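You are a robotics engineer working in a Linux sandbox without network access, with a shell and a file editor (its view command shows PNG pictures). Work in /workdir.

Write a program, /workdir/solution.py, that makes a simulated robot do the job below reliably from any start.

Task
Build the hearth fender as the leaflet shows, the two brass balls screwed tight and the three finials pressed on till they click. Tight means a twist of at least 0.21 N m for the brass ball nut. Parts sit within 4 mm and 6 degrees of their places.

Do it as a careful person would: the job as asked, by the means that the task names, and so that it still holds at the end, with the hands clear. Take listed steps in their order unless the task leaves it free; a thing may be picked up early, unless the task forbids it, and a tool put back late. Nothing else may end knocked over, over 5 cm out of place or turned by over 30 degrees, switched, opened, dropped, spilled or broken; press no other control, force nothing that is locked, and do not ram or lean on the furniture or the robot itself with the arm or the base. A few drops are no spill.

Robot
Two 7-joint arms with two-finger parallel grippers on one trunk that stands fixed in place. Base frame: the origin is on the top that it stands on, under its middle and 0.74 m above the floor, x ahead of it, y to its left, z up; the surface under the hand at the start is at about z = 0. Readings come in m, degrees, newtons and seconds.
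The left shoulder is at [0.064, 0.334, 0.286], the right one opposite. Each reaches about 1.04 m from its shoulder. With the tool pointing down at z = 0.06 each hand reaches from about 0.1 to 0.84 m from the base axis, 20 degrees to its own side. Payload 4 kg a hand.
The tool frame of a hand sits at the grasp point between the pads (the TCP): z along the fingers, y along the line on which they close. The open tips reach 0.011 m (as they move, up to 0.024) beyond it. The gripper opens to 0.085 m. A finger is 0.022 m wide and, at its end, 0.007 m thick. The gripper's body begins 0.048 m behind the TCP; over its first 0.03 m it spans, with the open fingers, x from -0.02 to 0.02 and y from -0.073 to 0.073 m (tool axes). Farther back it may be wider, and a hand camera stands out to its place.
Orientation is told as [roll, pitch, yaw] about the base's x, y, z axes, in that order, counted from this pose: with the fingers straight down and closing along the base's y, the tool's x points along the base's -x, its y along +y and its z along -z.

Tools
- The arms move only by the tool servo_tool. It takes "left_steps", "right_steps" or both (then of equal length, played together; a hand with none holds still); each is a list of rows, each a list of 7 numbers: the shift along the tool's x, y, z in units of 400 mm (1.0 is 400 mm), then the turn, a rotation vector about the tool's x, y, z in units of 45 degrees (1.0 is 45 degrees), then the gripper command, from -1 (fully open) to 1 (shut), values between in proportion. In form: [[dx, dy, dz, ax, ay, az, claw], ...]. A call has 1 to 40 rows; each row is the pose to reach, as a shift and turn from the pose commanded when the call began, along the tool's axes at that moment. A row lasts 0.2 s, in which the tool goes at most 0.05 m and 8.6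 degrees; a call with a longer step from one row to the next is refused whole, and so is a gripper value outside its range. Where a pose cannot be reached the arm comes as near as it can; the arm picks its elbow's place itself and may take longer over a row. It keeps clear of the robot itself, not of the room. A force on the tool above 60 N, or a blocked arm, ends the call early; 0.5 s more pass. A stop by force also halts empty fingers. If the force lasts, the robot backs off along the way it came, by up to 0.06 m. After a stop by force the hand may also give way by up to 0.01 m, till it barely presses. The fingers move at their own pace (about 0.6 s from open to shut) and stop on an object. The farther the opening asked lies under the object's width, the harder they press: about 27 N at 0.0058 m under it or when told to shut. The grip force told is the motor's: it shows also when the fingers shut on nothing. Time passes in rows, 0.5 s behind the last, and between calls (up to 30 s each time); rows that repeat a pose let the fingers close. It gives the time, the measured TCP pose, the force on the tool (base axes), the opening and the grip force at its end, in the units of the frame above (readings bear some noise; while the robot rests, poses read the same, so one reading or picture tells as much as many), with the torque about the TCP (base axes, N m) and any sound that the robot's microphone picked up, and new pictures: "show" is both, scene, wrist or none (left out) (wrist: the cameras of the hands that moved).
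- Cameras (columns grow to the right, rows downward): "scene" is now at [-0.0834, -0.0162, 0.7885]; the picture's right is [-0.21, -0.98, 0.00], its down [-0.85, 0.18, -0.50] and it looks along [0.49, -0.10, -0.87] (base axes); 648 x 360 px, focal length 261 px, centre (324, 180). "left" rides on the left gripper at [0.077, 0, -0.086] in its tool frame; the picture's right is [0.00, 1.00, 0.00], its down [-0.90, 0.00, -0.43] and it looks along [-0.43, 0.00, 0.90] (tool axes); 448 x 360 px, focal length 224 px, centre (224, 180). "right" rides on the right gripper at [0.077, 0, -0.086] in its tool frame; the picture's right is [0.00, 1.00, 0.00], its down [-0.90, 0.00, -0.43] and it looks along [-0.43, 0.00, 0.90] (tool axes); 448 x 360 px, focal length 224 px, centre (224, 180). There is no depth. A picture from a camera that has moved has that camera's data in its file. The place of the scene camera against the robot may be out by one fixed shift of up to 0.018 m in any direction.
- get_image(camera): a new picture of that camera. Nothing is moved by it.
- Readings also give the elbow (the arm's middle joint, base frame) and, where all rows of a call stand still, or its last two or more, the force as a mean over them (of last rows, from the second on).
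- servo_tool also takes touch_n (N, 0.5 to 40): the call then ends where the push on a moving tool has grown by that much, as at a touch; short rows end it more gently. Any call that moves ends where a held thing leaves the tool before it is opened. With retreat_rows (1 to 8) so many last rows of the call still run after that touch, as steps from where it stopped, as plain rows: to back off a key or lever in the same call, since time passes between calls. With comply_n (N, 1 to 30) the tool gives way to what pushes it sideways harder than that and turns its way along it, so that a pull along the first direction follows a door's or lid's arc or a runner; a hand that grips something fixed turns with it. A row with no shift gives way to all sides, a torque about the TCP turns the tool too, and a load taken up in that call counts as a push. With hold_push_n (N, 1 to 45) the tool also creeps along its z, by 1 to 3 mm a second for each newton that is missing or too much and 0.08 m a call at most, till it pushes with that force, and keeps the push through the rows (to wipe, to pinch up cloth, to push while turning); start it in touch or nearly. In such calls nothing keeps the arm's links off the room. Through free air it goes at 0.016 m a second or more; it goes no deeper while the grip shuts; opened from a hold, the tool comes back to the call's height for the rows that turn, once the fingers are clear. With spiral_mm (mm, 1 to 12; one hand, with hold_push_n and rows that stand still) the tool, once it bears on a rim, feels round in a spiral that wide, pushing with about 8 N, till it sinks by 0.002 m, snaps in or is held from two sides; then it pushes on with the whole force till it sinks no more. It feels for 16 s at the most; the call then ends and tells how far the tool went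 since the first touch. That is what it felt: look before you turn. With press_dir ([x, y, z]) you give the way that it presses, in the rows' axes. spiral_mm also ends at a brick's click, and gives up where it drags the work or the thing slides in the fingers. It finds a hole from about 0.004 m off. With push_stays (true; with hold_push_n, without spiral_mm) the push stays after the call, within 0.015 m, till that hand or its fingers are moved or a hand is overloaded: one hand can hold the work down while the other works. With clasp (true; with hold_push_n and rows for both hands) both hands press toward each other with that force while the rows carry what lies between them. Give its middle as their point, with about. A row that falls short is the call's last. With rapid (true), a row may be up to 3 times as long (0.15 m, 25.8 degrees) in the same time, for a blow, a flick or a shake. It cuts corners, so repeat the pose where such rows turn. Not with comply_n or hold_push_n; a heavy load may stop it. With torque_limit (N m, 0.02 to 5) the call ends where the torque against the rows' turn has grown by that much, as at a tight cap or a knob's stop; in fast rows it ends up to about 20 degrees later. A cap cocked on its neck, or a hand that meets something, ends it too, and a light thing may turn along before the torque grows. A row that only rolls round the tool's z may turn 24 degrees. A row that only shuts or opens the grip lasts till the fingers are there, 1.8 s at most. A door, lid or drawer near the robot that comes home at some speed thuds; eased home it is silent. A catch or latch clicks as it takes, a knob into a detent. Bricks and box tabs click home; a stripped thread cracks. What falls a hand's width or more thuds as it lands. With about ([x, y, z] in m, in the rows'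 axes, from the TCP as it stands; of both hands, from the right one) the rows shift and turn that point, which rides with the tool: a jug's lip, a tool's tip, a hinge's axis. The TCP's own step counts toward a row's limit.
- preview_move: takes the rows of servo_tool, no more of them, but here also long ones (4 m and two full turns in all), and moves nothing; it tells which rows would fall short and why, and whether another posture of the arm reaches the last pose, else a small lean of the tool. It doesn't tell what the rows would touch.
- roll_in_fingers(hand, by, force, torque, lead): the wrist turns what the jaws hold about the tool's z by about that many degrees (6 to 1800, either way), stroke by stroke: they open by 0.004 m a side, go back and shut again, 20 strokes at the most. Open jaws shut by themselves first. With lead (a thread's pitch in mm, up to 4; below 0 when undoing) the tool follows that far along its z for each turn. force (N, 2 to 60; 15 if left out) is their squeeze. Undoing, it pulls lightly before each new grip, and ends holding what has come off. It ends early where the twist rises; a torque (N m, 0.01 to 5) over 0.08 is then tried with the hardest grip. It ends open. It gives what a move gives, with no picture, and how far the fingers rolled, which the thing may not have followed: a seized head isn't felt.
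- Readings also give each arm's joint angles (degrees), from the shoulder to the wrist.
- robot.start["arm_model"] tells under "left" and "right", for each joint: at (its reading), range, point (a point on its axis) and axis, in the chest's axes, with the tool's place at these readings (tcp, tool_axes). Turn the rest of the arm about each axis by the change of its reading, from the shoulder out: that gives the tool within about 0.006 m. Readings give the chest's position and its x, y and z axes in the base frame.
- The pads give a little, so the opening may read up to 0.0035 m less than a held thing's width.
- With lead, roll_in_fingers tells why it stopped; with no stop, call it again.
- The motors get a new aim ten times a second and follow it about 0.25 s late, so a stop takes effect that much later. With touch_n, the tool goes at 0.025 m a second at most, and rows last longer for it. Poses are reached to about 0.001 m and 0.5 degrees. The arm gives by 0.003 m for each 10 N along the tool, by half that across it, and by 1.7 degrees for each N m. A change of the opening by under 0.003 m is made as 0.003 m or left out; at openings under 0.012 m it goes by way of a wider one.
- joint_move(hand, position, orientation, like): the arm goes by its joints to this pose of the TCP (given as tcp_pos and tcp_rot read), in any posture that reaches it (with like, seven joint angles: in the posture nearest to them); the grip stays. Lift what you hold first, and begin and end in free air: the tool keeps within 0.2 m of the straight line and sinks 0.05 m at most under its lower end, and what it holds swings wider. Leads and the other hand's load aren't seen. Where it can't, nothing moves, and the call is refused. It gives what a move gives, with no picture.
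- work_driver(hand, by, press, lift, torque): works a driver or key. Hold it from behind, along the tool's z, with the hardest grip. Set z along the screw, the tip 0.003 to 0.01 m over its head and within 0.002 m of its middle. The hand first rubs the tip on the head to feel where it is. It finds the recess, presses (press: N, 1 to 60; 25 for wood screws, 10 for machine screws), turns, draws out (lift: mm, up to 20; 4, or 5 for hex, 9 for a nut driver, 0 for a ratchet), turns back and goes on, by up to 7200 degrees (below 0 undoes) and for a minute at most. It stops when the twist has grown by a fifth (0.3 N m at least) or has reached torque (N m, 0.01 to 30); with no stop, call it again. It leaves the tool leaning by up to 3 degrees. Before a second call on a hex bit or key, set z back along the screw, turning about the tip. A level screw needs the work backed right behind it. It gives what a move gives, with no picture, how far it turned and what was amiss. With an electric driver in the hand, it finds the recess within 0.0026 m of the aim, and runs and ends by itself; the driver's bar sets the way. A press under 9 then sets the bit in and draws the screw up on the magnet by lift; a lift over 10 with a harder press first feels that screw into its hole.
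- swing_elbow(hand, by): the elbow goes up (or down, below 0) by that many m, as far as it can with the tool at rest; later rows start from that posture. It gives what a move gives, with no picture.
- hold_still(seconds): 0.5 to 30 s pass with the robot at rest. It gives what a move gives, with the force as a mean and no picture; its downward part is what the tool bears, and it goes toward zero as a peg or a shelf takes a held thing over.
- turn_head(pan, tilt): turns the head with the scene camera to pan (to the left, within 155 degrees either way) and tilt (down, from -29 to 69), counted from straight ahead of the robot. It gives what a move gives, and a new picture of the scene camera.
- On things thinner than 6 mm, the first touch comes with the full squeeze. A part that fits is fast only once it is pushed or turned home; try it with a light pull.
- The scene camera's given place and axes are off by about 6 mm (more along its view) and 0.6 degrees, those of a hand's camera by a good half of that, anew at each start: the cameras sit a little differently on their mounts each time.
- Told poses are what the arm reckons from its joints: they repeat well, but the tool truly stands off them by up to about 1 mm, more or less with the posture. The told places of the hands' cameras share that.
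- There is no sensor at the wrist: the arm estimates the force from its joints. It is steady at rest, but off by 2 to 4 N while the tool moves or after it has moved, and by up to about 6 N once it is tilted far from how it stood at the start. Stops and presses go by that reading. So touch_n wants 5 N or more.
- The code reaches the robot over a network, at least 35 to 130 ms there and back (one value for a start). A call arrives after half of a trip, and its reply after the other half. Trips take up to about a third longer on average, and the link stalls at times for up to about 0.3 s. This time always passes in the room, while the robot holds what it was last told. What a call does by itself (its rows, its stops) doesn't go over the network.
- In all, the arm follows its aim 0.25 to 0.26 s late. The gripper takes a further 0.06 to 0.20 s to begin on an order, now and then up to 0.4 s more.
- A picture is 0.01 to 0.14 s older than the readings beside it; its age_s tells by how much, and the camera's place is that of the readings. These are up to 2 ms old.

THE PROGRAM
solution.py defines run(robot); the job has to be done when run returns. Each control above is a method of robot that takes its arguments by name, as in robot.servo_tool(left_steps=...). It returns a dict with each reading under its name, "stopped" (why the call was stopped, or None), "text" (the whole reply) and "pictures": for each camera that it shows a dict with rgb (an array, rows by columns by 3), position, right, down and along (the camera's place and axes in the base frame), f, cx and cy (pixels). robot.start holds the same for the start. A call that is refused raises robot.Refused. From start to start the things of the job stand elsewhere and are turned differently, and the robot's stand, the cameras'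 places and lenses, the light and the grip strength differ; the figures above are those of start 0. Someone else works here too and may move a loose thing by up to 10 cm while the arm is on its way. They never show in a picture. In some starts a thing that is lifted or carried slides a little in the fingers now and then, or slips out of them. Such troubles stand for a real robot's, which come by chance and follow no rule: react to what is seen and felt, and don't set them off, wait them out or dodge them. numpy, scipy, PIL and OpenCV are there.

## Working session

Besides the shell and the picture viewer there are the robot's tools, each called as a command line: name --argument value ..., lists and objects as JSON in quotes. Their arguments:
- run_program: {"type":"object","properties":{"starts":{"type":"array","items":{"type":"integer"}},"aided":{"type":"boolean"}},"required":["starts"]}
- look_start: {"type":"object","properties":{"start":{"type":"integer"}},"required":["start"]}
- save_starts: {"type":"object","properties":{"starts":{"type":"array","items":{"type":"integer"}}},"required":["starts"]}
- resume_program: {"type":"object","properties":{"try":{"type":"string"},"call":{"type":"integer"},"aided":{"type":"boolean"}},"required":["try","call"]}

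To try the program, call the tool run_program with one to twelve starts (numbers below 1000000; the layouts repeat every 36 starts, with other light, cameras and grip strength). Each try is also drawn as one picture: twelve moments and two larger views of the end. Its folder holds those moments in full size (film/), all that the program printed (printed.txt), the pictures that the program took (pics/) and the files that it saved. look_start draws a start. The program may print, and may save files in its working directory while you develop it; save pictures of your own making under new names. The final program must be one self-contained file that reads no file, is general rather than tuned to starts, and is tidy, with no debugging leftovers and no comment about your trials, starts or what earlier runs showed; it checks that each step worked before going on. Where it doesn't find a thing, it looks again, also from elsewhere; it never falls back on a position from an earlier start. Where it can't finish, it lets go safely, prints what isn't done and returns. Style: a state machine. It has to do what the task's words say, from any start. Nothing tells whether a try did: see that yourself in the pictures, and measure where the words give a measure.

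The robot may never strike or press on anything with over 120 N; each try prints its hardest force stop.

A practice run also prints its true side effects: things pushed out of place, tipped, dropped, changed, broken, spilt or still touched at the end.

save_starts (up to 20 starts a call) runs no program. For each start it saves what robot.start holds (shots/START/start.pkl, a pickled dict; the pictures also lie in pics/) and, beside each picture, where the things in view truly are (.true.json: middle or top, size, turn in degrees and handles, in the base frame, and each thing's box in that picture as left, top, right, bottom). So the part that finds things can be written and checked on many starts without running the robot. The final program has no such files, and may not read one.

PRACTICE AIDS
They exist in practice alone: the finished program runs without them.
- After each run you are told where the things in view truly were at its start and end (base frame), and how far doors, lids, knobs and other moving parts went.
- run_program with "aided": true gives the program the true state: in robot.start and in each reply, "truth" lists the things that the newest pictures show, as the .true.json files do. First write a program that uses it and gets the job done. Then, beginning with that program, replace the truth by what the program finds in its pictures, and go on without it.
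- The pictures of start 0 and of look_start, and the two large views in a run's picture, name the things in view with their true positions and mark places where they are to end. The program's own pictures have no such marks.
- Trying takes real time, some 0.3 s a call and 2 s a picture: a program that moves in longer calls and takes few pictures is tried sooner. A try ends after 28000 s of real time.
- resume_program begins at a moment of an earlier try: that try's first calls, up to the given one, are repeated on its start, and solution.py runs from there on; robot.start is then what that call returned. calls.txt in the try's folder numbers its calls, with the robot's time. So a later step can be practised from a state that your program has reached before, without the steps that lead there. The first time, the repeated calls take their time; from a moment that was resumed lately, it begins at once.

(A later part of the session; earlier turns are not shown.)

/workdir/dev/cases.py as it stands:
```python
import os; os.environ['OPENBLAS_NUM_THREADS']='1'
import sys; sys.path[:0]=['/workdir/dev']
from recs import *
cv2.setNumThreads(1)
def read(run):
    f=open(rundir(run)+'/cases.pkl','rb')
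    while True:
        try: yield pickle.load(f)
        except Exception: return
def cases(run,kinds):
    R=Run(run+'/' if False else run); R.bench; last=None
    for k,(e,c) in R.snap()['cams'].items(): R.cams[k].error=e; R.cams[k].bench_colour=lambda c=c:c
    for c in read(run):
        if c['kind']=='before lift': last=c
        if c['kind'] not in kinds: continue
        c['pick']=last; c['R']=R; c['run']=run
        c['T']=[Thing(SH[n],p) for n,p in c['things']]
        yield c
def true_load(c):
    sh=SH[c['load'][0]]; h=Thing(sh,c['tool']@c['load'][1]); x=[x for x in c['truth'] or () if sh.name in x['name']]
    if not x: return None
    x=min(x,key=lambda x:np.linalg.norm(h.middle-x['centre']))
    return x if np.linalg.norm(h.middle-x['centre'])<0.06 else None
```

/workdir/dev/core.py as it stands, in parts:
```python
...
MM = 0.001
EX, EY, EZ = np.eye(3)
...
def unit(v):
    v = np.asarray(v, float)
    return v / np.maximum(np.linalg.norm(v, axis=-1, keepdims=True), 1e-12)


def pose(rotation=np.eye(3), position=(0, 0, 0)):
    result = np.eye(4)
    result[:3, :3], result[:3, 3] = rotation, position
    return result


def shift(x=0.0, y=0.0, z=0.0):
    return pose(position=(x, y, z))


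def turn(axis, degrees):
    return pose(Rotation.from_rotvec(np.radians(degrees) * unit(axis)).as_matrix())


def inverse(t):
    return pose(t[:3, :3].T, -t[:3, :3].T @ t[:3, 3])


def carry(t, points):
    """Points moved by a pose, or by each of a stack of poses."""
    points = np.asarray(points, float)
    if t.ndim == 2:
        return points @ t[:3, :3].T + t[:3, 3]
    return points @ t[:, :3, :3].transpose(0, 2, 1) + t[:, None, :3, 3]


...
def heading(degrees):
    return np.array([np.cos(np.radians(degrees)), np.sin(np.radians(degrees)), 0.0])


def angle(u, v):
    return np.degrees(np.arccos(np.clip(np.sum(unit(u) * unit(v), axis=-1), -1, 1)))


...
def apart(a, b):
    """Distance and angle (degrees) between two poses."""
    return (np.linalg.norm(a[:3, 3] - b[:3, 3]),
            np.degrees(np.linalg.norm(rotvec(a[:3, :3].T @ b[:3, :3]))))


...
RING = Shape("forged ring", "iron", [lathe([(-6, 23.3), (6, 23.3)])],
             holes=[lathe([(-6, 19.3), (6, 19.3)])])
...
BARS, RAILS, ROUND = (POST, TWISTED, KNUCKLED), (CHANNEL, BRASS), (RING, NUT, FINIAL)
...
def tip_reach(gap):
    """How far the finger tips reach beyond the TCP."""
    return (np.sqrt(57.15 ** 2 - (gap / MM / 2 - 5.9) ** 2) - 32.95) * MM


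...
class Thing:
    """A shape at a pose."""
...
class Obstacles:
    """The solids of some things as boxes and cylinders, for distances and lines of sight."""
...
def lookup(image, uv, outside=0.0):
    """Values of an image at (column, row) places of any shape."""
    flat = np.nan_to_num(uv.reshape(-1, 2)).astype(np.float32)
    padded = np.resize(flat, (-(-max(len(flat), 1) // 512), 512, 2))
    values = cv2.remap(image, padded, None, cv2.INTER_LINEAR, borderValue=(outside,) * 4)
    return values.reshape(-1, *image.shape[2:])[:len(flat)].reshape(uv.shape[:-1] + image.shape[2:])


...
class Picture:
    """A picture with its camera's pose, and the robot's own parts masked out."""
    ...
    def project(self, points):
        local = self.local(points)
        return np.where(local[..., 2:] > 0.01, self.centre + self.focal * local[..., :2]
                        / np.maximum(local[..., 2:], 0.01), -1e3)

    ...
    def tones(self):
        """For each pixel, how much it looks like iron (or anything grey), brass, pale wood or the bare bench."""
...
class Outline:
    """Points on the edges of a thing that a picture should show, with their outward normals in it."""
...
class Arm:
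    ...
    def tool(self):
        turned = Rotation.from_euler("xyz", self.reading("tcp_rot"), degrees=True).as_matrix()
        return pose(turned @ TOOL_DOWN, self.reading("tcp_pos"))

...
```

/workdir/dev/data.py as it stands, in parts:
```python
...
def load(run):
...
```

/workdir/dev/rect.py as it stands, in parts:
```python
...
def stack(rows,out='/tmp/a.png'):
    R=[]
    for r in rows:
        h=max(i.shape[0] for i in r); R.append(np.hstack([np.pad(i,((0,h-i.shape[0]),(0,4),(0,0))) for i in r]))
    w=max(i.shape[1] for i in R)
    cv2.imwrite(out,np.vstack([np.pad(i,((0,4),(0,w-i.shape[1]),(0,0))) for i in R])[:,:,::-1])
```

View /tmp/a.png

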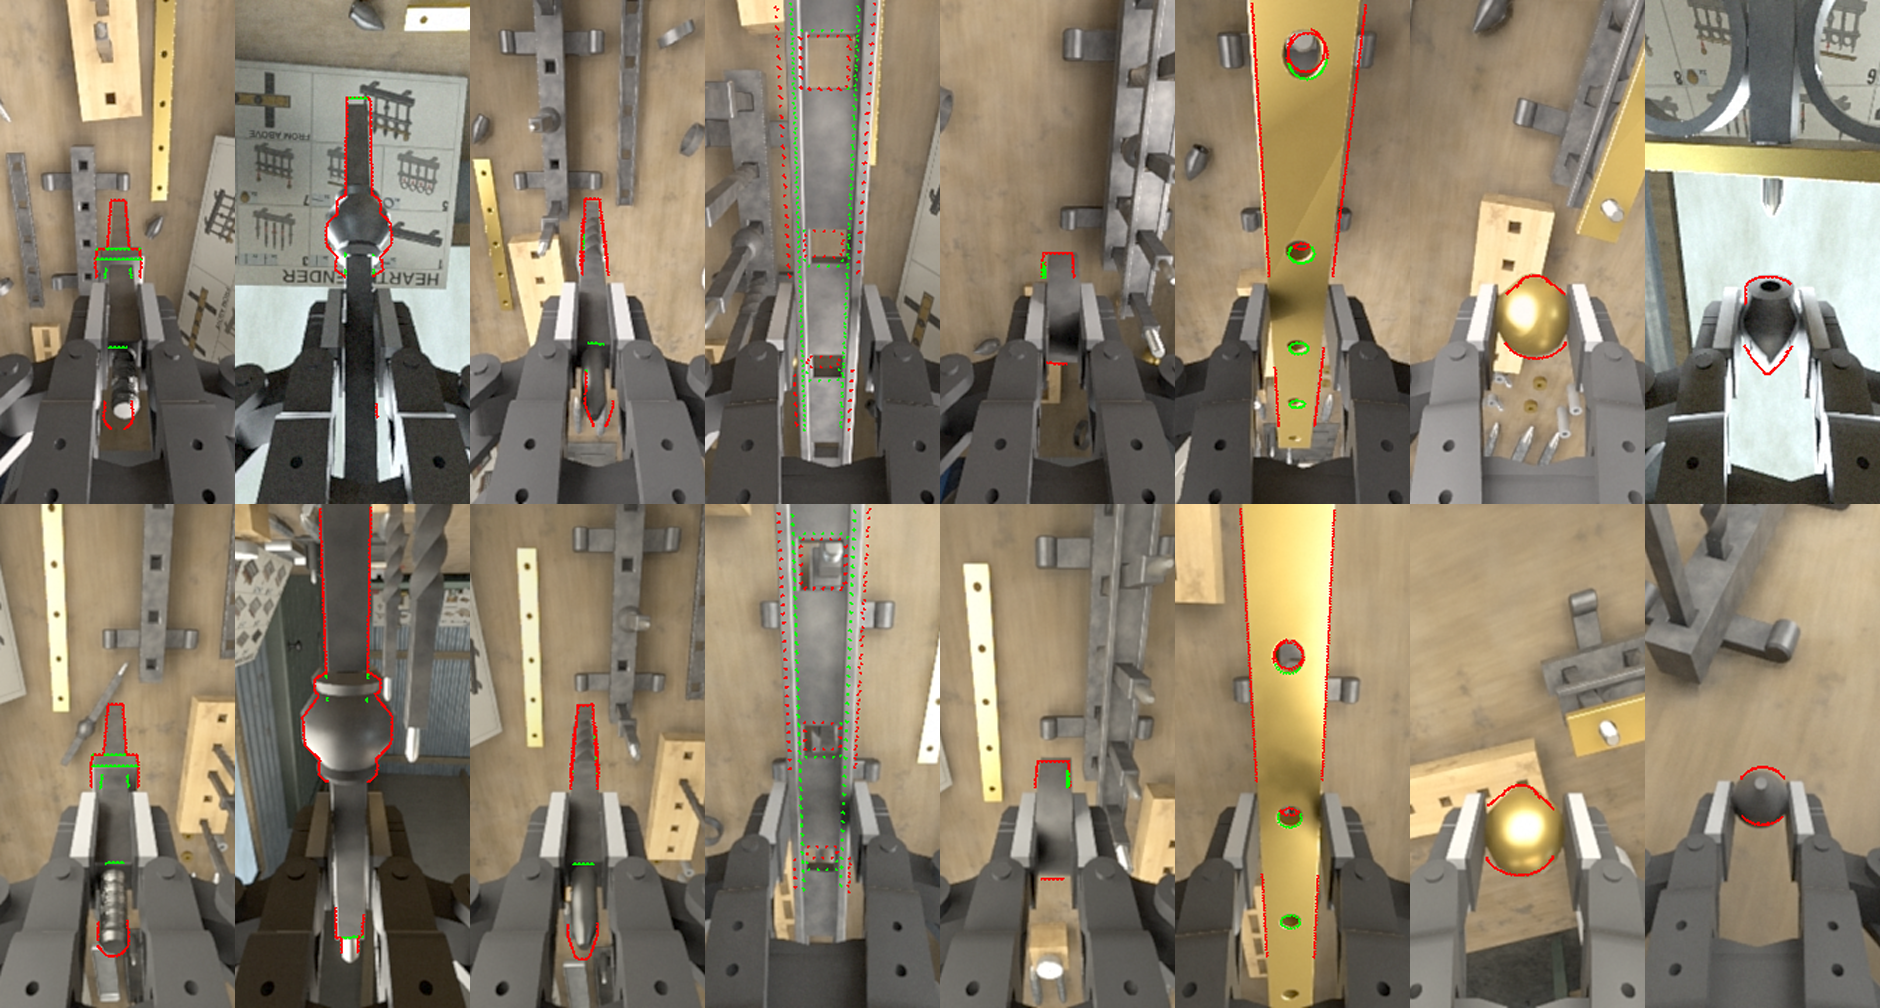

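```bash
cd /workdir && cat > /tmp/w/slide.py <<'E'
from core import *
OPT=dict(neutral=0.12,side=0.3,c0=2.0,cd=0.15,ca=0.25,off=1.0)
def edge_maps(picture, tone):
    """For 16 ways across an edge, how much each pixel looks like the rim of a thing of this tone."""
    rows, columns = picture.clear.shape
    uv, maps = np.stack(np.meshgrid(np.arange(columns), np.arange(rows)), -1), []
    for way in range(16):
        normal = heading(22.5 * way)[:2]
        before, after = (lookup(picture.colour, uv + k * normal) for k in (-0.75, 0.75))
        light = (before + after)[..., 0] / 2 + 12
        strength = np.linalg.norm((after - before) * (1, 2, 4), axis=-1) / light
        inner, outer = (lookup(picture.tones[tone], uv + k * normal) for k in (-2, 2))
        worth = np.float32((0.4 + 0.6 * inner * (1 - outer)) * strength**2 / (strength**2 + 0.15**2))
        worth = np.max([worth]+[0.85*lookup(worth, uv + k * OPT['off']* normal) for k in (-1,1)], 0)
        maps.append(np.where(picture.clear > 0.5, worth - OPT['neutral'], 0))
    return np.array(maps)

def slid(load, tool, pad, downs, picture, maps, others):
    shape = load.shape
    held = Thing(shape, tool @ load.pose)
    clear = picture.clear
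    picture.clear = np.ones_like(clear)
    outline = Outline(held, picture, Obstacles([]), 300)
    picture.clear = clear
    points = carry(load.pose, outline.points)
    ways = np.round(np.degrees(np.arctan2(outline.normals[:, 1], outline.normals[:, 0])) / 22.5).astype(int) % 16
    weights = (OPT['side'] + np.abs(outline.normals[:, 1])) * np.where(outline.outer, 1, 0.5)
    lever = carry(load.pose, shape.middle) - pad
    torques = [np.cross(lever, d)[1] for d in downs]
    pivots = [0.0]
    if shape not in ROUND:
        for sign in (1, -1):
            if max(sign * t for t in torques) > -2 * MM:
                pivots += list(sign * np.append(np.arange(0.7, 10, 0.7), np.arange(10, 46, 1.5)))
    count = 1 + int(angle(*downs) / 22)
    shifts = [np.zeros(3)] + [d * MM * unit((downs[0] + k * (downs[1] - downs[0])) * (1, 0, 1))
                              for k in (np.linspace(0, 1, count) if count>1 else [0.5]) for d in np.arange(1, 31 if shape in BARS else 16, 1.0)]
    shifts = np.array(shifts); best = []
    for pivot in pivots:
        turned = shift(*pad) @ turn(EY, pivot) @ shift(*-pad)
        uv = np.round(picture.project(carry(tool, carry(turned, points) + shifts[:, None]))).astype(int)
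        u, v = uv[..., 0].clip(0, maps.shape[2] - 1), uv[..., 1].clip(0, maps.shape[1] - 1)
        size = np.linalg.norm(shifts, axis=1) / MM
        score = maps[ways, v, u] @ weights - OPT['c0'] * ((size > 0) | (pivot != 0)) - OPT['cd'] * size - OPT['ca'] * abs(pivot)
        k = score.argmax(); best.append((score[k], pivot, shifts[k], shift(*shifts[k]) @ turned))
        if pivot==0: null=score[0]
    b=max(best, key=lambda b: b[0])
    return b[3] @ load.pose, b[0]-null
E
cat > /tmp/w/l2.py <<'E'
import sys; sys.path[:0]=['/workdir/dev','/tmp/w']
from cases import *
out=[]
for d in sorted(glob.glob('/workdir/runs/015*')):
    run=d.split('/')[-1]
    for c in cases(run,['load']):
        x=true_load(c); sh=SH[c['load'][0]]
        if x is None or c['pick'] is None: continue
        h=Thing(sh,c['tool']@c['load'][1]); e=c['tool'][:3,:3].T@(x['centre']-h.middle)
        b=angle(h.pose[:3,2],EZ); dt=0 if sh is RING else min(abs(b-x['tilt']),abs(180-b-x['tilt']))
        p=c['R'].pic(c['n']); p.colour; p.tones; p.camera=None
        out.append(dict(run=run,n=c['n'],shape=sh.name,load=c['load'][1],tool=c['tool'],gap=c['gap'],pick=c['pick']['tool'],e=e,dt=dt,things=c['things'],
            pic={k:(np.float16(v) if isinstance(v,np.ndarray) and v.dtype==np.float32 else {a:np.float16(b) for a,b in v.items() if a==sh.tone} if k=='tones' else v) for k,v in vars(p).items()}))
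pickle.dump(out,open('/tmp/w/loads.pkl','wb')); print(len(out))
E
python3 /tmp/w/l2.py; cat > /tmp/w/l3.py <<'E'
import sys,time; sys.path[:0]=['/workdir/dev','/tmp/w']
from cases import *
import slide; from slide import *
for a in sys.argv[2:]: k,v=a.split('='); OPT[k]=float(v)
rng=np.random.default_rng(0); res={}
def picture(c):
    p=Picture.__new__(Picture); vars(p).update({k:(np.float32(v) if isinstance(v,np.ndarray) and v.dtype==np.float16 else {a:np.float32(b) for a,b in v.items()} if k=='tones' else v) for k,v in c['pic'].items()}); return p
for c in pickle.load(open('/tmp/w/loads.pkl','rb')):
    sh=SH[c['shape']]; p=picture(c); tool=c['tool']; maps=edge_maps(p,sh.tone)
    downs=[-c['pick'][2,:3],-tool[2,:3]]; pad=np.array([0,0,tip_reach(c['gap'])-0.01])
    true=shift(*c['e']*(1,0,1))@c['load']; others=[]
    work=np.array([[0,0,0.]]) if sh not in RAILS else np.array([[-.12,0,0],[.12,0,0]])
    def err(P):
        d=carry(tool@P,work)-carry(tool@true,work); return 1000*np.linalg.norm(d[:,:2],axis=1).max(),1000*np.abs(d[:,2]).max()
    real=np.linalg.norm(c['e'][[0,2]])>0.0028 or c['dt']>2.5
    P,m=slid(Thing(sh,c['load']),tool,pad,downs,p,maps,others)
    if real: print('real',c['run'],c['n'],sh.name,(c['e']*1000).round(1),round(c['dt']),'est',((carry(P,sh.middle)-carry(c['load'],sh.middle))*1000).round(1),round(apart(P,c['load'])[1]),'margin %.1f'%m); continue
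    lean='level' if angle(tool[:3,2],-EZ)>50 else 'down'
    res.setdefault((sh.name,lean,'null'),[]).append(err(P)+(m,c['run'],c['n']))
    for trial in range(3):
        d=rng.uniform(3,20 if sh in BARS else 8)*MM*unit(downs[rng.integers(2)]*(1,0,1))
        lever=carry(true,sh.middle)-pad; tq=max((np.cross(lever,x)[1] for x in downs),key=abs)
        th=0 if sh in ROUND or abs(tq)<0.005 else np.sign(tq)*rng.uniform(0,15)
        start=inverse(shift(*d)@shift(*pad)@turn(EY,th)@shift(*-pad))@true
        P,m=slid(Thing(sh,start),tool,pad,downs,p,maps,others)
        res.setdefault((sh.name,lean,'slid'),[]).append(err(P)+(m,c['run'],c['n']))
for k,v in sorted(res.items()):
    a=np.array([x[:3] for x in v]); bad=[(x[3][9:],x[4],round(x[0]),round(x[1]),round(x[2])) for x in v if x[0]>3.5 or x[1]>4]
    print(*k,len(v),'med %.1f %.1f margin %.0f'%tuple(np.median(a,0)),'bad',len(bad),bad[:5] if sys.argv[1]=='v' else '')
E
time python3 /tmp/w/l3.py v
```

```text
110
real 015_start1 81 collared post [-1.3 -0.4  2.7] 0 est [0. 0. 3.] 0 margin 7.3
real 015_start1 115 collared post [-1.8 -0.1  3.4] 0 est [0. 0. 3.] 0 margin 2.5
real 015_start1 150 knuckled bar [2.5 0.  5.3] 4 est [ 1.7  0.  11.5] 10 margin 16.5
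real 015_start1 500 brass ball nut [-2.3  0.3 -2.5] 19 est [0. 0. 0.] 0 margin 0.0
real 015_start10 425 forged ring [ 3.  -0.3 -1.9] 0 est [-0.  0.  4.] 0 margin 11.5
real 015_start10 456 brass rail [ 1.1  0.2 -0.5] 3 est [0. 0. 0.] 0 margin 0.0
real 015_start11 478 brass rail [0.3 0.  0.3] 3 est [0. 0. 0.] 0 margin 0.0
real 015_start12 129 collared post [ 0.8  0.  16.7] 0 est [-0.7  0.  17. ] 1 margin 16.7
real 015_start3 480 brass rail [-2.   0.4  1. ] 3 est [-1.  -0.  -0.1] 7 margin 1.1
real 015_start7 452 brass rail [1.7 0.3 0. ] 3 est [-0.3  0.   1. ] 2 margin 0.5
real 015_start7 536 brass ball nut [-4.2 -0.1 -0.2] 27 est [0. 0. 0.] 0 margin 0.0
brass ball nut down null 9 med 0.5 0.4 margin 0 bad 0 []
brass ball nut down slid 27 med 0.0 0.6 margin 43 bad 0 []
brass rail down null 3 med 0.9 1.5 margin 2 bad 0 []
brass rail down slid 9 med 0.3 3.6 margin 13 bad 4 [('0', 493, 0, 8, 1), ('1', 433, 2, 22, 15), ('2', 563, 0, 5, 33), ('2', 563, 0, 5, 31)]
bud finial down null 6 med 0.8 0.7 margin 5 bad 1 [('10', 572, 0, 6, 13)]
bud finial down slid 18 med 0.0 1.7 margin 21 bad 5 [('0', 642, 9, 2, 19), ('10', 572, 0, 6, 36), ('10', 572, 0, 8, 43), ('10', 572, 0, 6, 38), ('11', 580, 4, 3, 12)]
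bud finial level null 4 med 2.5 1.2 margin 1 bad 1 [('1', 536, 4, 2, 3)]
bud finial level slid 12 med 5.0 1.3 margin 9 bad 9 [('0', 597, 11, 4, 16), ('0', 597, 4, 0, 14), ('0', 597, 4, 0, 14), ('1', 536, 5, 0, 5), ('1', 536, 7, 4, 8)]
channel rail down null 8 med 1.0 0.6 margin 0 bad 1 [('0', 307, 1, 7, 1)]
channel rail down slid 24 med 0.3 6.5 margin 6 bad 15 [('0', 307, 2, 20, 3), ('0', 307, 1, 12, 19), ('0', 307, 1, 16, 2), ('1', 274, 0, 14, 0), ('1', 274, 2, 25, 7)]
collared post down null 14 med 1.3 0.5 margin 0 bad 3 [('10', 127, 4, 1, 3), ('3', 143, 7, 1, 4), ('8', 141, 1, 6, 2)]
collared post down slid 42 med 1.7 0.9 margin 14 bad 8 [('0', 103, 4, 2, 15), ('0', 103, 4, 1, 13), ('0', 137, 62, 4, 22), ('0', 137, 5, 2, 6), ('7', 88, 4, 1, 4)]
forged ring down null 28 med 0.7 0.4 margin 0 bad 0 []
forged ring down slid 84 med 0.0 1.0 margin 14 bad 3 [('2', 491, 2, 6, 0), ('3', 376, 0, 5, 0), ('3', 376, 0, 5, 0)]
knuckled bar down null 8 med 1.2 1.5 margin 2 bad 2 [('3', 205, 9, 0, 9), ('7', 159, 15, 2, 2)]
knuckled bar down slid 24 med 1.3 2.1 margin 30 bad 8 [('11', 185, 5, 2, 39), ('11', 185, 4, 2, 41), ('3', 205, 6, 4, 24), ('3', 205, 6, 3, 26), ('3', 205, 6, 5, 27)]
knuckled bar level null 3 med 8.1 4.7 margin 9 bad 2 [('0', 201, 24, 14, 10), ('2', 206, 8, 5, 9)]
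knuckled bar level slid 9 med 7.1 1.9 margin 8 bad 8 [('0', 201, 5, 1, 8), ('0', 201, 7, 11, 8), ('0', 201, 23, 0, 8), ('10', 163, 10, 2, 19), ('10', 163, 5, 1, 6)]
twisted bar down null 16 med 1.7 0.8 margin 2 bad 6 [('0', 271, 15, 1, 1), ('1', 219, 16, 14, 4), ('2', 269, 9, 27, 2), ('3', 240, 5, 1, 1), ('7', 228, 5, 0, 8)]
twisted bar down slid 48 med 1.8 2.2 margin 13 bad 17 [('0', 238, 68, 8, 16), ('0', 238, 68, 8, 16), ('0', 271, 15, 2, 9), ('0', 271, 16, 2, 9), ('1', 219, 0, 8, 13)]
real	0m44.719s
user	0m44.478s
sys	0m0.220s
```

```bash
cd /workdir && ls && wc -l src/*.py dev/*.py && df -h /workdir /tmp | head && ls runs | tail -20
```

```text
dev
pics
runs
shots
solution.py
src
start0
    92 src/a_geometry.py
   218 src/b1_shapes.py
    94 src/b2_kinematics.py
   137 src/c1_pictures.py
   228 src/c2_fitting.py
   362 src/c3_search.py
   128 src/d_scene.py
   237 src/e_arm.py
   288 src/f_plans.py
   216 src/g_sight.py
   353 src/h_job.py
     6 dev/build.py
    23 dev/cases.py
    45 dev/collect.py
  2373 dev/core.py
    34 dev/data.py
    10 dev/draw.py
    29 dev/fake.py
    20 dev/heads.py
    32 dev/lib0.py
   135 dev/mech.py
    19 dev/mont.py
    12 dev/ov.py
   137 dev/rec.py
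    67 dev/recs.py
    24 dev/rect.py
    45 dev/sets.py
    18 dev/slides.py
    24 dev/t_survey.py
    14 dev/truth.py
     4 dev/x_aid.py
     4 dev/x_rec.py
  5428 total
Filesystem      Size  Used Avail Use% Mounted on
/dev/vda        252G  3.4G   78G   5% /
/dev/vda        252G  3.4G   78G   5% /
009_start30
009_start32
009_start33
009_start6
009_start9
010_start0
011_start0
012_start0
013_start0
014_start0
015_start0
015_start1
015_start10
015_start11
015_start12
015_start2
015_start3
015_start4
015_start7
015_start8
```

```bash
cd /workdir && cat src/h_job.py
```

```text
# ----------------------------------------------------------------------------- the state machine

MOST_SETBACKS, MOST_STATES = 30, 600
HOME = {POST: 15, TWISTED: 15, KNUCKLED: 15, CHANNEL: 4, BRASS: 4, RING: 3.5, NUT: 10.5, FINIAL: 6}     # mm over the seat
PECKS = [(0, 0, 0), (1, 0, 0), (-1, 0, 0), (0, 1, 0), (0, -1, 0), (0, 0, 0.5), (0, 0, -0.5)]  # mm, mm, degrees
TWIST, PITCH_MM = 0.4, 1.25


class Job:
    """Each state does one thing, checks it, and returns the state that comes next."""

    def __init__(self, robot):
        self.link = Link(robot)
        left, right = self.arms = Arm(self.link, "left"), Arm(self.link, "right")
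        left.other, right.other = right, left
        self.sight = Sight(self.link, self.arms)
        self.move = self.put = self.twin = None
        self.failed = []            # reaches that did not work: (arm, tool pose)
        self.doubted = []           # parts that have just had a second look
        self.fruitless = 0          # surveys since the last part went in
        self.trouble = None         # where to look after a setback

    @property
    def scene(self):
        return self.sight.scene

    def run(self):
        state, setbacks = self.begin, 0
        for _ in range(MOST_STATES):
            try:
                state = state()
            except (Setback, self.link.refused) as setback:
                print(f"Setback: {setback}")
                setbacks += 1
                state = self.recover if self.sight.calibrated else self.begin
            if state is None or setbacks > MOST_SETBACKS:
                break
        self.finish()

    # ---- finding things and choosing a move

    def begin(self):
        for arm in self.arms:
            self.sight.park(arm, [SKYLINE])
        self.sight.find_bench()
        return self.survey

    def survey(self):
        self.fruitless += 1
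        if self.fruitless > 4:
            return None
        self.failed.clear()
        self.sight.survey()
        if not self.sight.calibrated:
            return self.survey
        x, y, _ = self.scene.base.middle
        self.link.call("turn_head", pan=float(np.degrees(np.arctan2(y, x + 0.1))), tilt=60)
        return self.choose

    def choose(self):
        """Find the next move of the leaflet's first unfinished step."""
        scene = self.scene
        open_slots = [slot for slot in scene.slots if slot.part is None]
        if not open_slots:
            return self.inspect
        slots = [slot for slot in open_slots if slot.step == open_slots[0].step]
        if any(slot.part for slot in scene.slots if slot.step > slots[0].step):
            return None
        if scene.loose(slots[0].shape):
            for margin in (3 * MM, 0.5 * MM):
                self.move = next(self.moves(slots, margin), None)
                if self.move:
                    return self.approach
        return self.survey

    def moves(self, slots, margin):
        """Moves that bring the job on: straight into a slot, to a better grip, or clearing the way."""
        scene = self.scene

        def planner(part):
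            return Planner(scene, self.arms, part, self.failed, margin)

        def out_of_the_way(parts):
            return filter(None, (planner(part).by_regrip(None) for part in parts if not scene.stands_in_rack(part)))

        for slot in slots:
            yield from out_of_the_way(blockers(Thing(slot.shape, scene.seat(slot)), slot.rise, scene.loose(), None))
            planners = [planner(part) for part in scene.loose(slot.shape)]
            free = [p for p in planners if not blockers(p.part, 0.05, scene.loose(), p.part)]
            yield from sorted(filter(None, (p.direct(slot) for p in free)), key=lambda move: move.cost)
            yield from filter(None, (p.by_regrip(slot) for p in free))
        for part in scene.loose(*(slot.shape for slot in slots)):
            gaps = {other: gap(other, [part]) for other in scene.loose() if other is not part}
            yield from out_of_the_way(sorted((other for other in gaps if gaps[other] < 0.035), key=gaps.get))

    # ---- taking a part

    def approach(self):
        """Go before the part, and see from there whether it still lies as planned."""
        scene, move = self.scene, self.move
        arm, part, planned = move.arm, move.part, move.part.pose
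        self.trouble = part.middle
        arm.set_fingers(move.pick.opening)
        if not (self.sight.go(arm, move.pick.postures, scene.things) and arm.glide(move.pick.poses[0], rest=1)
                and arm.can_glide(*move.pick.poses[1:])):
            self.failed.append((arm, move.pick.poses[1]))
            return self.choose
        picture = self.sight.picture(arm)
        play = freedom(4, 4, 0.3, 0.4, 0.4, 2) if scene.stands_in_rack(part) else freedom(8, 8, 0.3, 0.2, 0.2, 8)
        adjust([part], [picture], play, 4 * MM, scene.without(part))
        moved = np.linalg.norm(part.middle - carry(planned, part.shape.middle))
        if moved < 4 * MM and apart(part.pose, planned)[1] < 7 and support([part], picture, scene.things)[0] > 0.35:
            return self.grip
        part.pose = planned
        if part in self.doubted:
            return self.grip
        self.doubted.append(part)
        raise Setback(f"the {part.shape.name} is not where it was")

    def grip(self):
        move = self.move
        arm, part, width = move.arm, move.part, move.hold.width
        tool = off_the_bench(part.pose @ move.grip, width)
        self.doubted.clear()
        arm.glide(tool @ shift(z=-0.045))
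        arm.glide(tool, 0.005, rest=1, touch_n=10)
        if apart(arm.tool, tool)[0] > 3 * MM:
            self.failed.append((arm, tool))
            raise Setback(f"the fingers met something at the {part.shape.name}")
        if apart(arm.tool, tool)[0] > 0.7 * MM:
            arm.glide(tool, rest=1)
        offset = (inverse(arm.tool) @ tool)[:3, 3] * (1, 0, 1)
        arm.set_fingers(0)
        if not -4 * MM < arm.gap - width < 6 * MM:
            raise Setback(f"the fingers did not shut on the {part.shape.name}")
        arm.load = Thing(part.shape, shift(*offset) @ inverse(tool) @ part.pose)
        self.scene.things.remove(part)
        return self.lift

    def lift(self):
        move, arm = self.move, self.move.arm
        rise = move.pick.poses[2][2, 3] - move.pick.poses[1][2, 3]
        came_free = arm.glide(shift(z=rise) @ arm.tool, 0.005, rest=1, touch_n=18)
        self.check_grip()
        if not came_free:
            raise Setback(f"the {move.part.shape.name} does not come free")
        return self.bring

    def check_grip(self):
        arm = self.move.arm
        if arm.gap < self.move.hold.width - 5 * MM:
            raise Setback(f"the {arm.load.shape.name} has slipped out")

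    # ---- putting it in its place

    def bring(self):
        """Take the part over its goal, planning for the way in which it really sits in the fingers."""
        move, arm = self.move, self.move.arm
        for margin in (3 * MM, 0.5 * MM):
            planner = Planner(self.scene, [arm], arm.held, self.failed, margin)
            station = planner.seat(move.slot) if move.slot else planner.station(move.goal, False)
            found = station.leaving(arm, inverse(arm.load.pose), move.hold.width, 8)
            if found:
                break
        else:
            return self.put_aside
        _, self.put, self.twin = found
        move.goal = station.pose
        arrived = self.sight.go(arm, self.put.postures, self.scene.things) and arm.glide(self.put.poses[0], rest=1)
        self.check_grip()
        if not (arrived and arm.can_glide(*self.put.poses[1:])):
            self.failed.append((arm, self.put.poses[1]))
            return self.bring
        self.trouble = move.goal[:3, 3]
        return self.align if move.slot else self.set_down

    def put_aside(self):
        """Choose a free place on the bench for the part in the fingers."""
        move, arm = self.move, self.move.arm
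        planner = Planner(self.scene, [arm], arm.held, self.failed, MM)
        for at in itertools.chain.from_iterable(planner.resting_places(any_way=True)):
            if planner.station(at, False).leaving(arm, inverse(arm.load.pose), move.hold.width, 8):
                move.goal, move.slot = at, None
                return self.bring
        return None

    def over(self, height, peck=(0, 0, 0)):
        """The tool pose that holds the part so high over its goal."""
        move = self.move
        goal = self.scene.seat(move.slot) if move.slot else move.goal
        aside = self.scene.base.pose[:3, :2] @ peck[:2] * MM
        nudged = shift(*goal[:3, 3] + aside + height * EZ) @ turn(EZ, peck[2]) @ pose(goal[:3, :3])
        return nudged @ self.twin @ inverse(move.arm.load.pose)

    def height(self):
        """How far the part is over its goal."""
        return self.move.arm.tool[2, 3] - self.over(0)[2, 3]

    def look_at_load(self):
        """See how the part sits in the fingers, and come back over the goal. Tells whether the plan still holds."""
        arm, planned, height = self.move.arm, self.over(0), self.height()
        self.sight.watch_load(arm)
        self.check_grip()
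        return np.less(apart(planned, self.over(0)), (0.02, 8)).all() and arm.glide(self.over(height), rest=1)

    def look_at_fender(self):
        """Fit the fender under the part in the fingers. Tells whether the plan still holds."""
        scene, arm, planned = self.scene, self.move.arm, self.over(0)
        guides = [scene.base] if self.move.slot.shape in BARS else scene.mounted
        if not self.sight.watch_fender(arm, self.sight.picture(arm), guides):
            self.sight.find_fender(self.sight.views([arm], scene.base.middle, 3, 0.36))
            return False
        return np.less(apart(planned, self.over(0)), (0.01, 8)).all()

    def align(self):
        slot, arm = self.move.slot, self.move.arm
        if not (self.look_at_load() and self.look_at_fender()):
            return self.bring
        if slot.rise - slot.entry > 0.05:
            arm.glide(self.over(slot.rise))
            came_down = arm.glide(self.over(slot.entry + 0.015), rest=1, touch_n=10)
            self.check_grip()
            if not (came_down and self.look_at_fender()):
                return self.withdraw
        return self.insert

    def insert(self):
        """Lower the part till it touches; where it stays high, feel for the way in, or try a little aside."""
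        slot, arm = self.move.slot, self.move.arm
        home = HOME[slot.shape] * MM
        for attempt, peck in enumerate(PECKS if slot.shape in RAILS else PECKS[:1]):
            if attempt:
                arm.glide(shift(z=slot.entry + 0.008 - self.height()) @ arm.tool, 0.005, rest=1, touch_n=25)
            arm.glide(self.over(self.height(), peck))
            if arm.glide(self.over(slot.entry + 3 * MM, peck), 0.004, rest=1, touch_n=8):
                arm.glide(self.over(slot.entry + MM, peck), touch_n=8)
                arm.glide(self.over(-6 * MM, peck), 0.003, touch_n=8)
            if home < self.height() < slot.entry - 4 * MM:
                arm.press(14)
            if self.height() > home and slot.shape not in (*RAILS, RING):
                arm.press(10, 3, spiral_mm=4)
            self.check_grip()
            if self.height() < home:
                return {NUT: self.screw, FINIAL: self.click}.get(slot.shape, self.release)
        return self.withdraw

    def withdraw(self):
        """Go up again for another try."""
        move, arm = self.move, self.move.arm
        arm.glide(shift(z=move.slot.rise - self.height()) @ arm.tool, touch_n=25)
        self.check_grip()
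        move.tries += 1
        if move.tries > 2:
            raise Setback(f"the {move.slot.shape.name} does not go in")
        return self.bring

    def screw(self):
        """Turn the nut down till the twist rises."""
        arm = self.move.arm
        for _ in range(6):
            reply = self.link.call("roll_in_fingers", hand=arm.side, by=1080, force=30, torque=TWIST, lead=PITCH_MM)
            if "torque asked" in reply["text"] or self.height() < -4 * MM:
                break
        if "torque asked" not in reply["text"] or self.height() > 3 * MM:
            arm.set_fingers(0)
            raise Setback("the nut does not come tight on the rail")
        return self.release

    def click(self):
        """Press the finial on, harder and harder till it clicks."""
        self.link.sounds = ""
        for force in (18, 26, 34, 42):
            self.move.arm.press(force, 6)
            if "snap" in self.link.sounds or "click" in self.link.sounds:
                return self.release
        raise Setback("the finial does not click")

    def set_down(self):
        arm = self.move.arm
        if not self.look_at_load():
            return self.bring
        arm.glide(self.over(-0.5 * MM), 0.004, rest=1, touch_n=7)
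        self.check_grip()
        return self.release

    def release(self):
        scene, move, arm = self.scene, self.move, self.move.arm
        move.part.pose = move.goal @ self.twin
        arm.set_fingers(max(self.put.opening, arm.gap))
        arm.load = None
        if move.slot:
            scene.mount(move.slot, move.part)
        else:
            scene.things.append(move.part)
        if not arm.glide(shift(z=8 * MM) @ arm.tool @ shift(z=-APPROACH), 0.01, rest=1, touch_n=15):
            raise Setback("the hand does not come clear")
        return self.verify

    def verify(self):
        """See that the part has stayed where it was let go."""
        scene, move = self.scene, self.move
        part, pictures = move.part, [self.sight.picture(move.arm)]
        pictures += self.sight.views([move.arm], part.middle, 1, taken=pictures)
        if not move.slot:
            if examine(part, pictures, scene.things) < SURE:
                self.sight.look_around(part.middle)
        elif scene.sits(move.slot, pictures) or self.sight.check_fender([move.slot]):
            print(f"Step {move.slot.step}: a {part.shape.name} is in place")
            self.fruitless = 0
            self.failed.clear()
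        else:
            raise Setback(f"the {part.shape.name} does not sit in its place")
        return self.choose

    def inspect(self):
        return None if self.sight.check_fender(self.scene.slots) else self.choose

    # ---- when things go wrong

    def recover(self):
        """Get the hand clear, set aside what it still holds, and look at the place of the trouble."""
        for arm in self.sight.out:
            if arm.load and arm.gap > self.move.hold.width - 5 * MM:
                rise = self.move.slot.rise - self.height() if self.move.slot and self.twin is not None else 0.03
                if arm.glide(shift(z=max(rise, 0.01)) @ arm.tool, 0.005, touch_n=25):
                    return self.put_aside
            if arm.load:
                self.trouble, arm.load = arm.tool[:3, 3], None
            arm.set_fingers(arm.gap + 0.01)
            arm.glide(arm.tool @ shift(z=-0.06 * (arm.tool[2, 3] < 0.3)), touch_n=15)
        if self.trouble is not None:
            self.sight.look_around(self.trouble)
        return self.choose

    def finish(self):
        """Lay down what a hand still holds, take the arms away, and tell what is left undone."""
        for arm in self.arms:
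            try:
                if arm.load:
                    arm.glide(shift(z=-arm.tool[2, 3]) @ arm.tool, 0.005, touch_n=8)
                    arm.set_fingers(arm.gap + 0.012)
                    arm.load = None
                    arm.glide(arm.tool @ shift(z=-APPROACH), touch_n=15)
                self.sight.park(arm, None if self.scene else [SKYLINE])
            except (Setback, self.link.refused) as setback:
                print(f"Setback: {setback}")
        undone = [slot for slot in (self.scene.slots if self.scene else fender_slots()) if slot.part is None]
        print("Not done: " + ", ".join(f"{slot.shape.name} (step {slot.step})" for slot in undone) if undone
              else "The fender is built.")


def run(robot):
    Job(robot).run()
```

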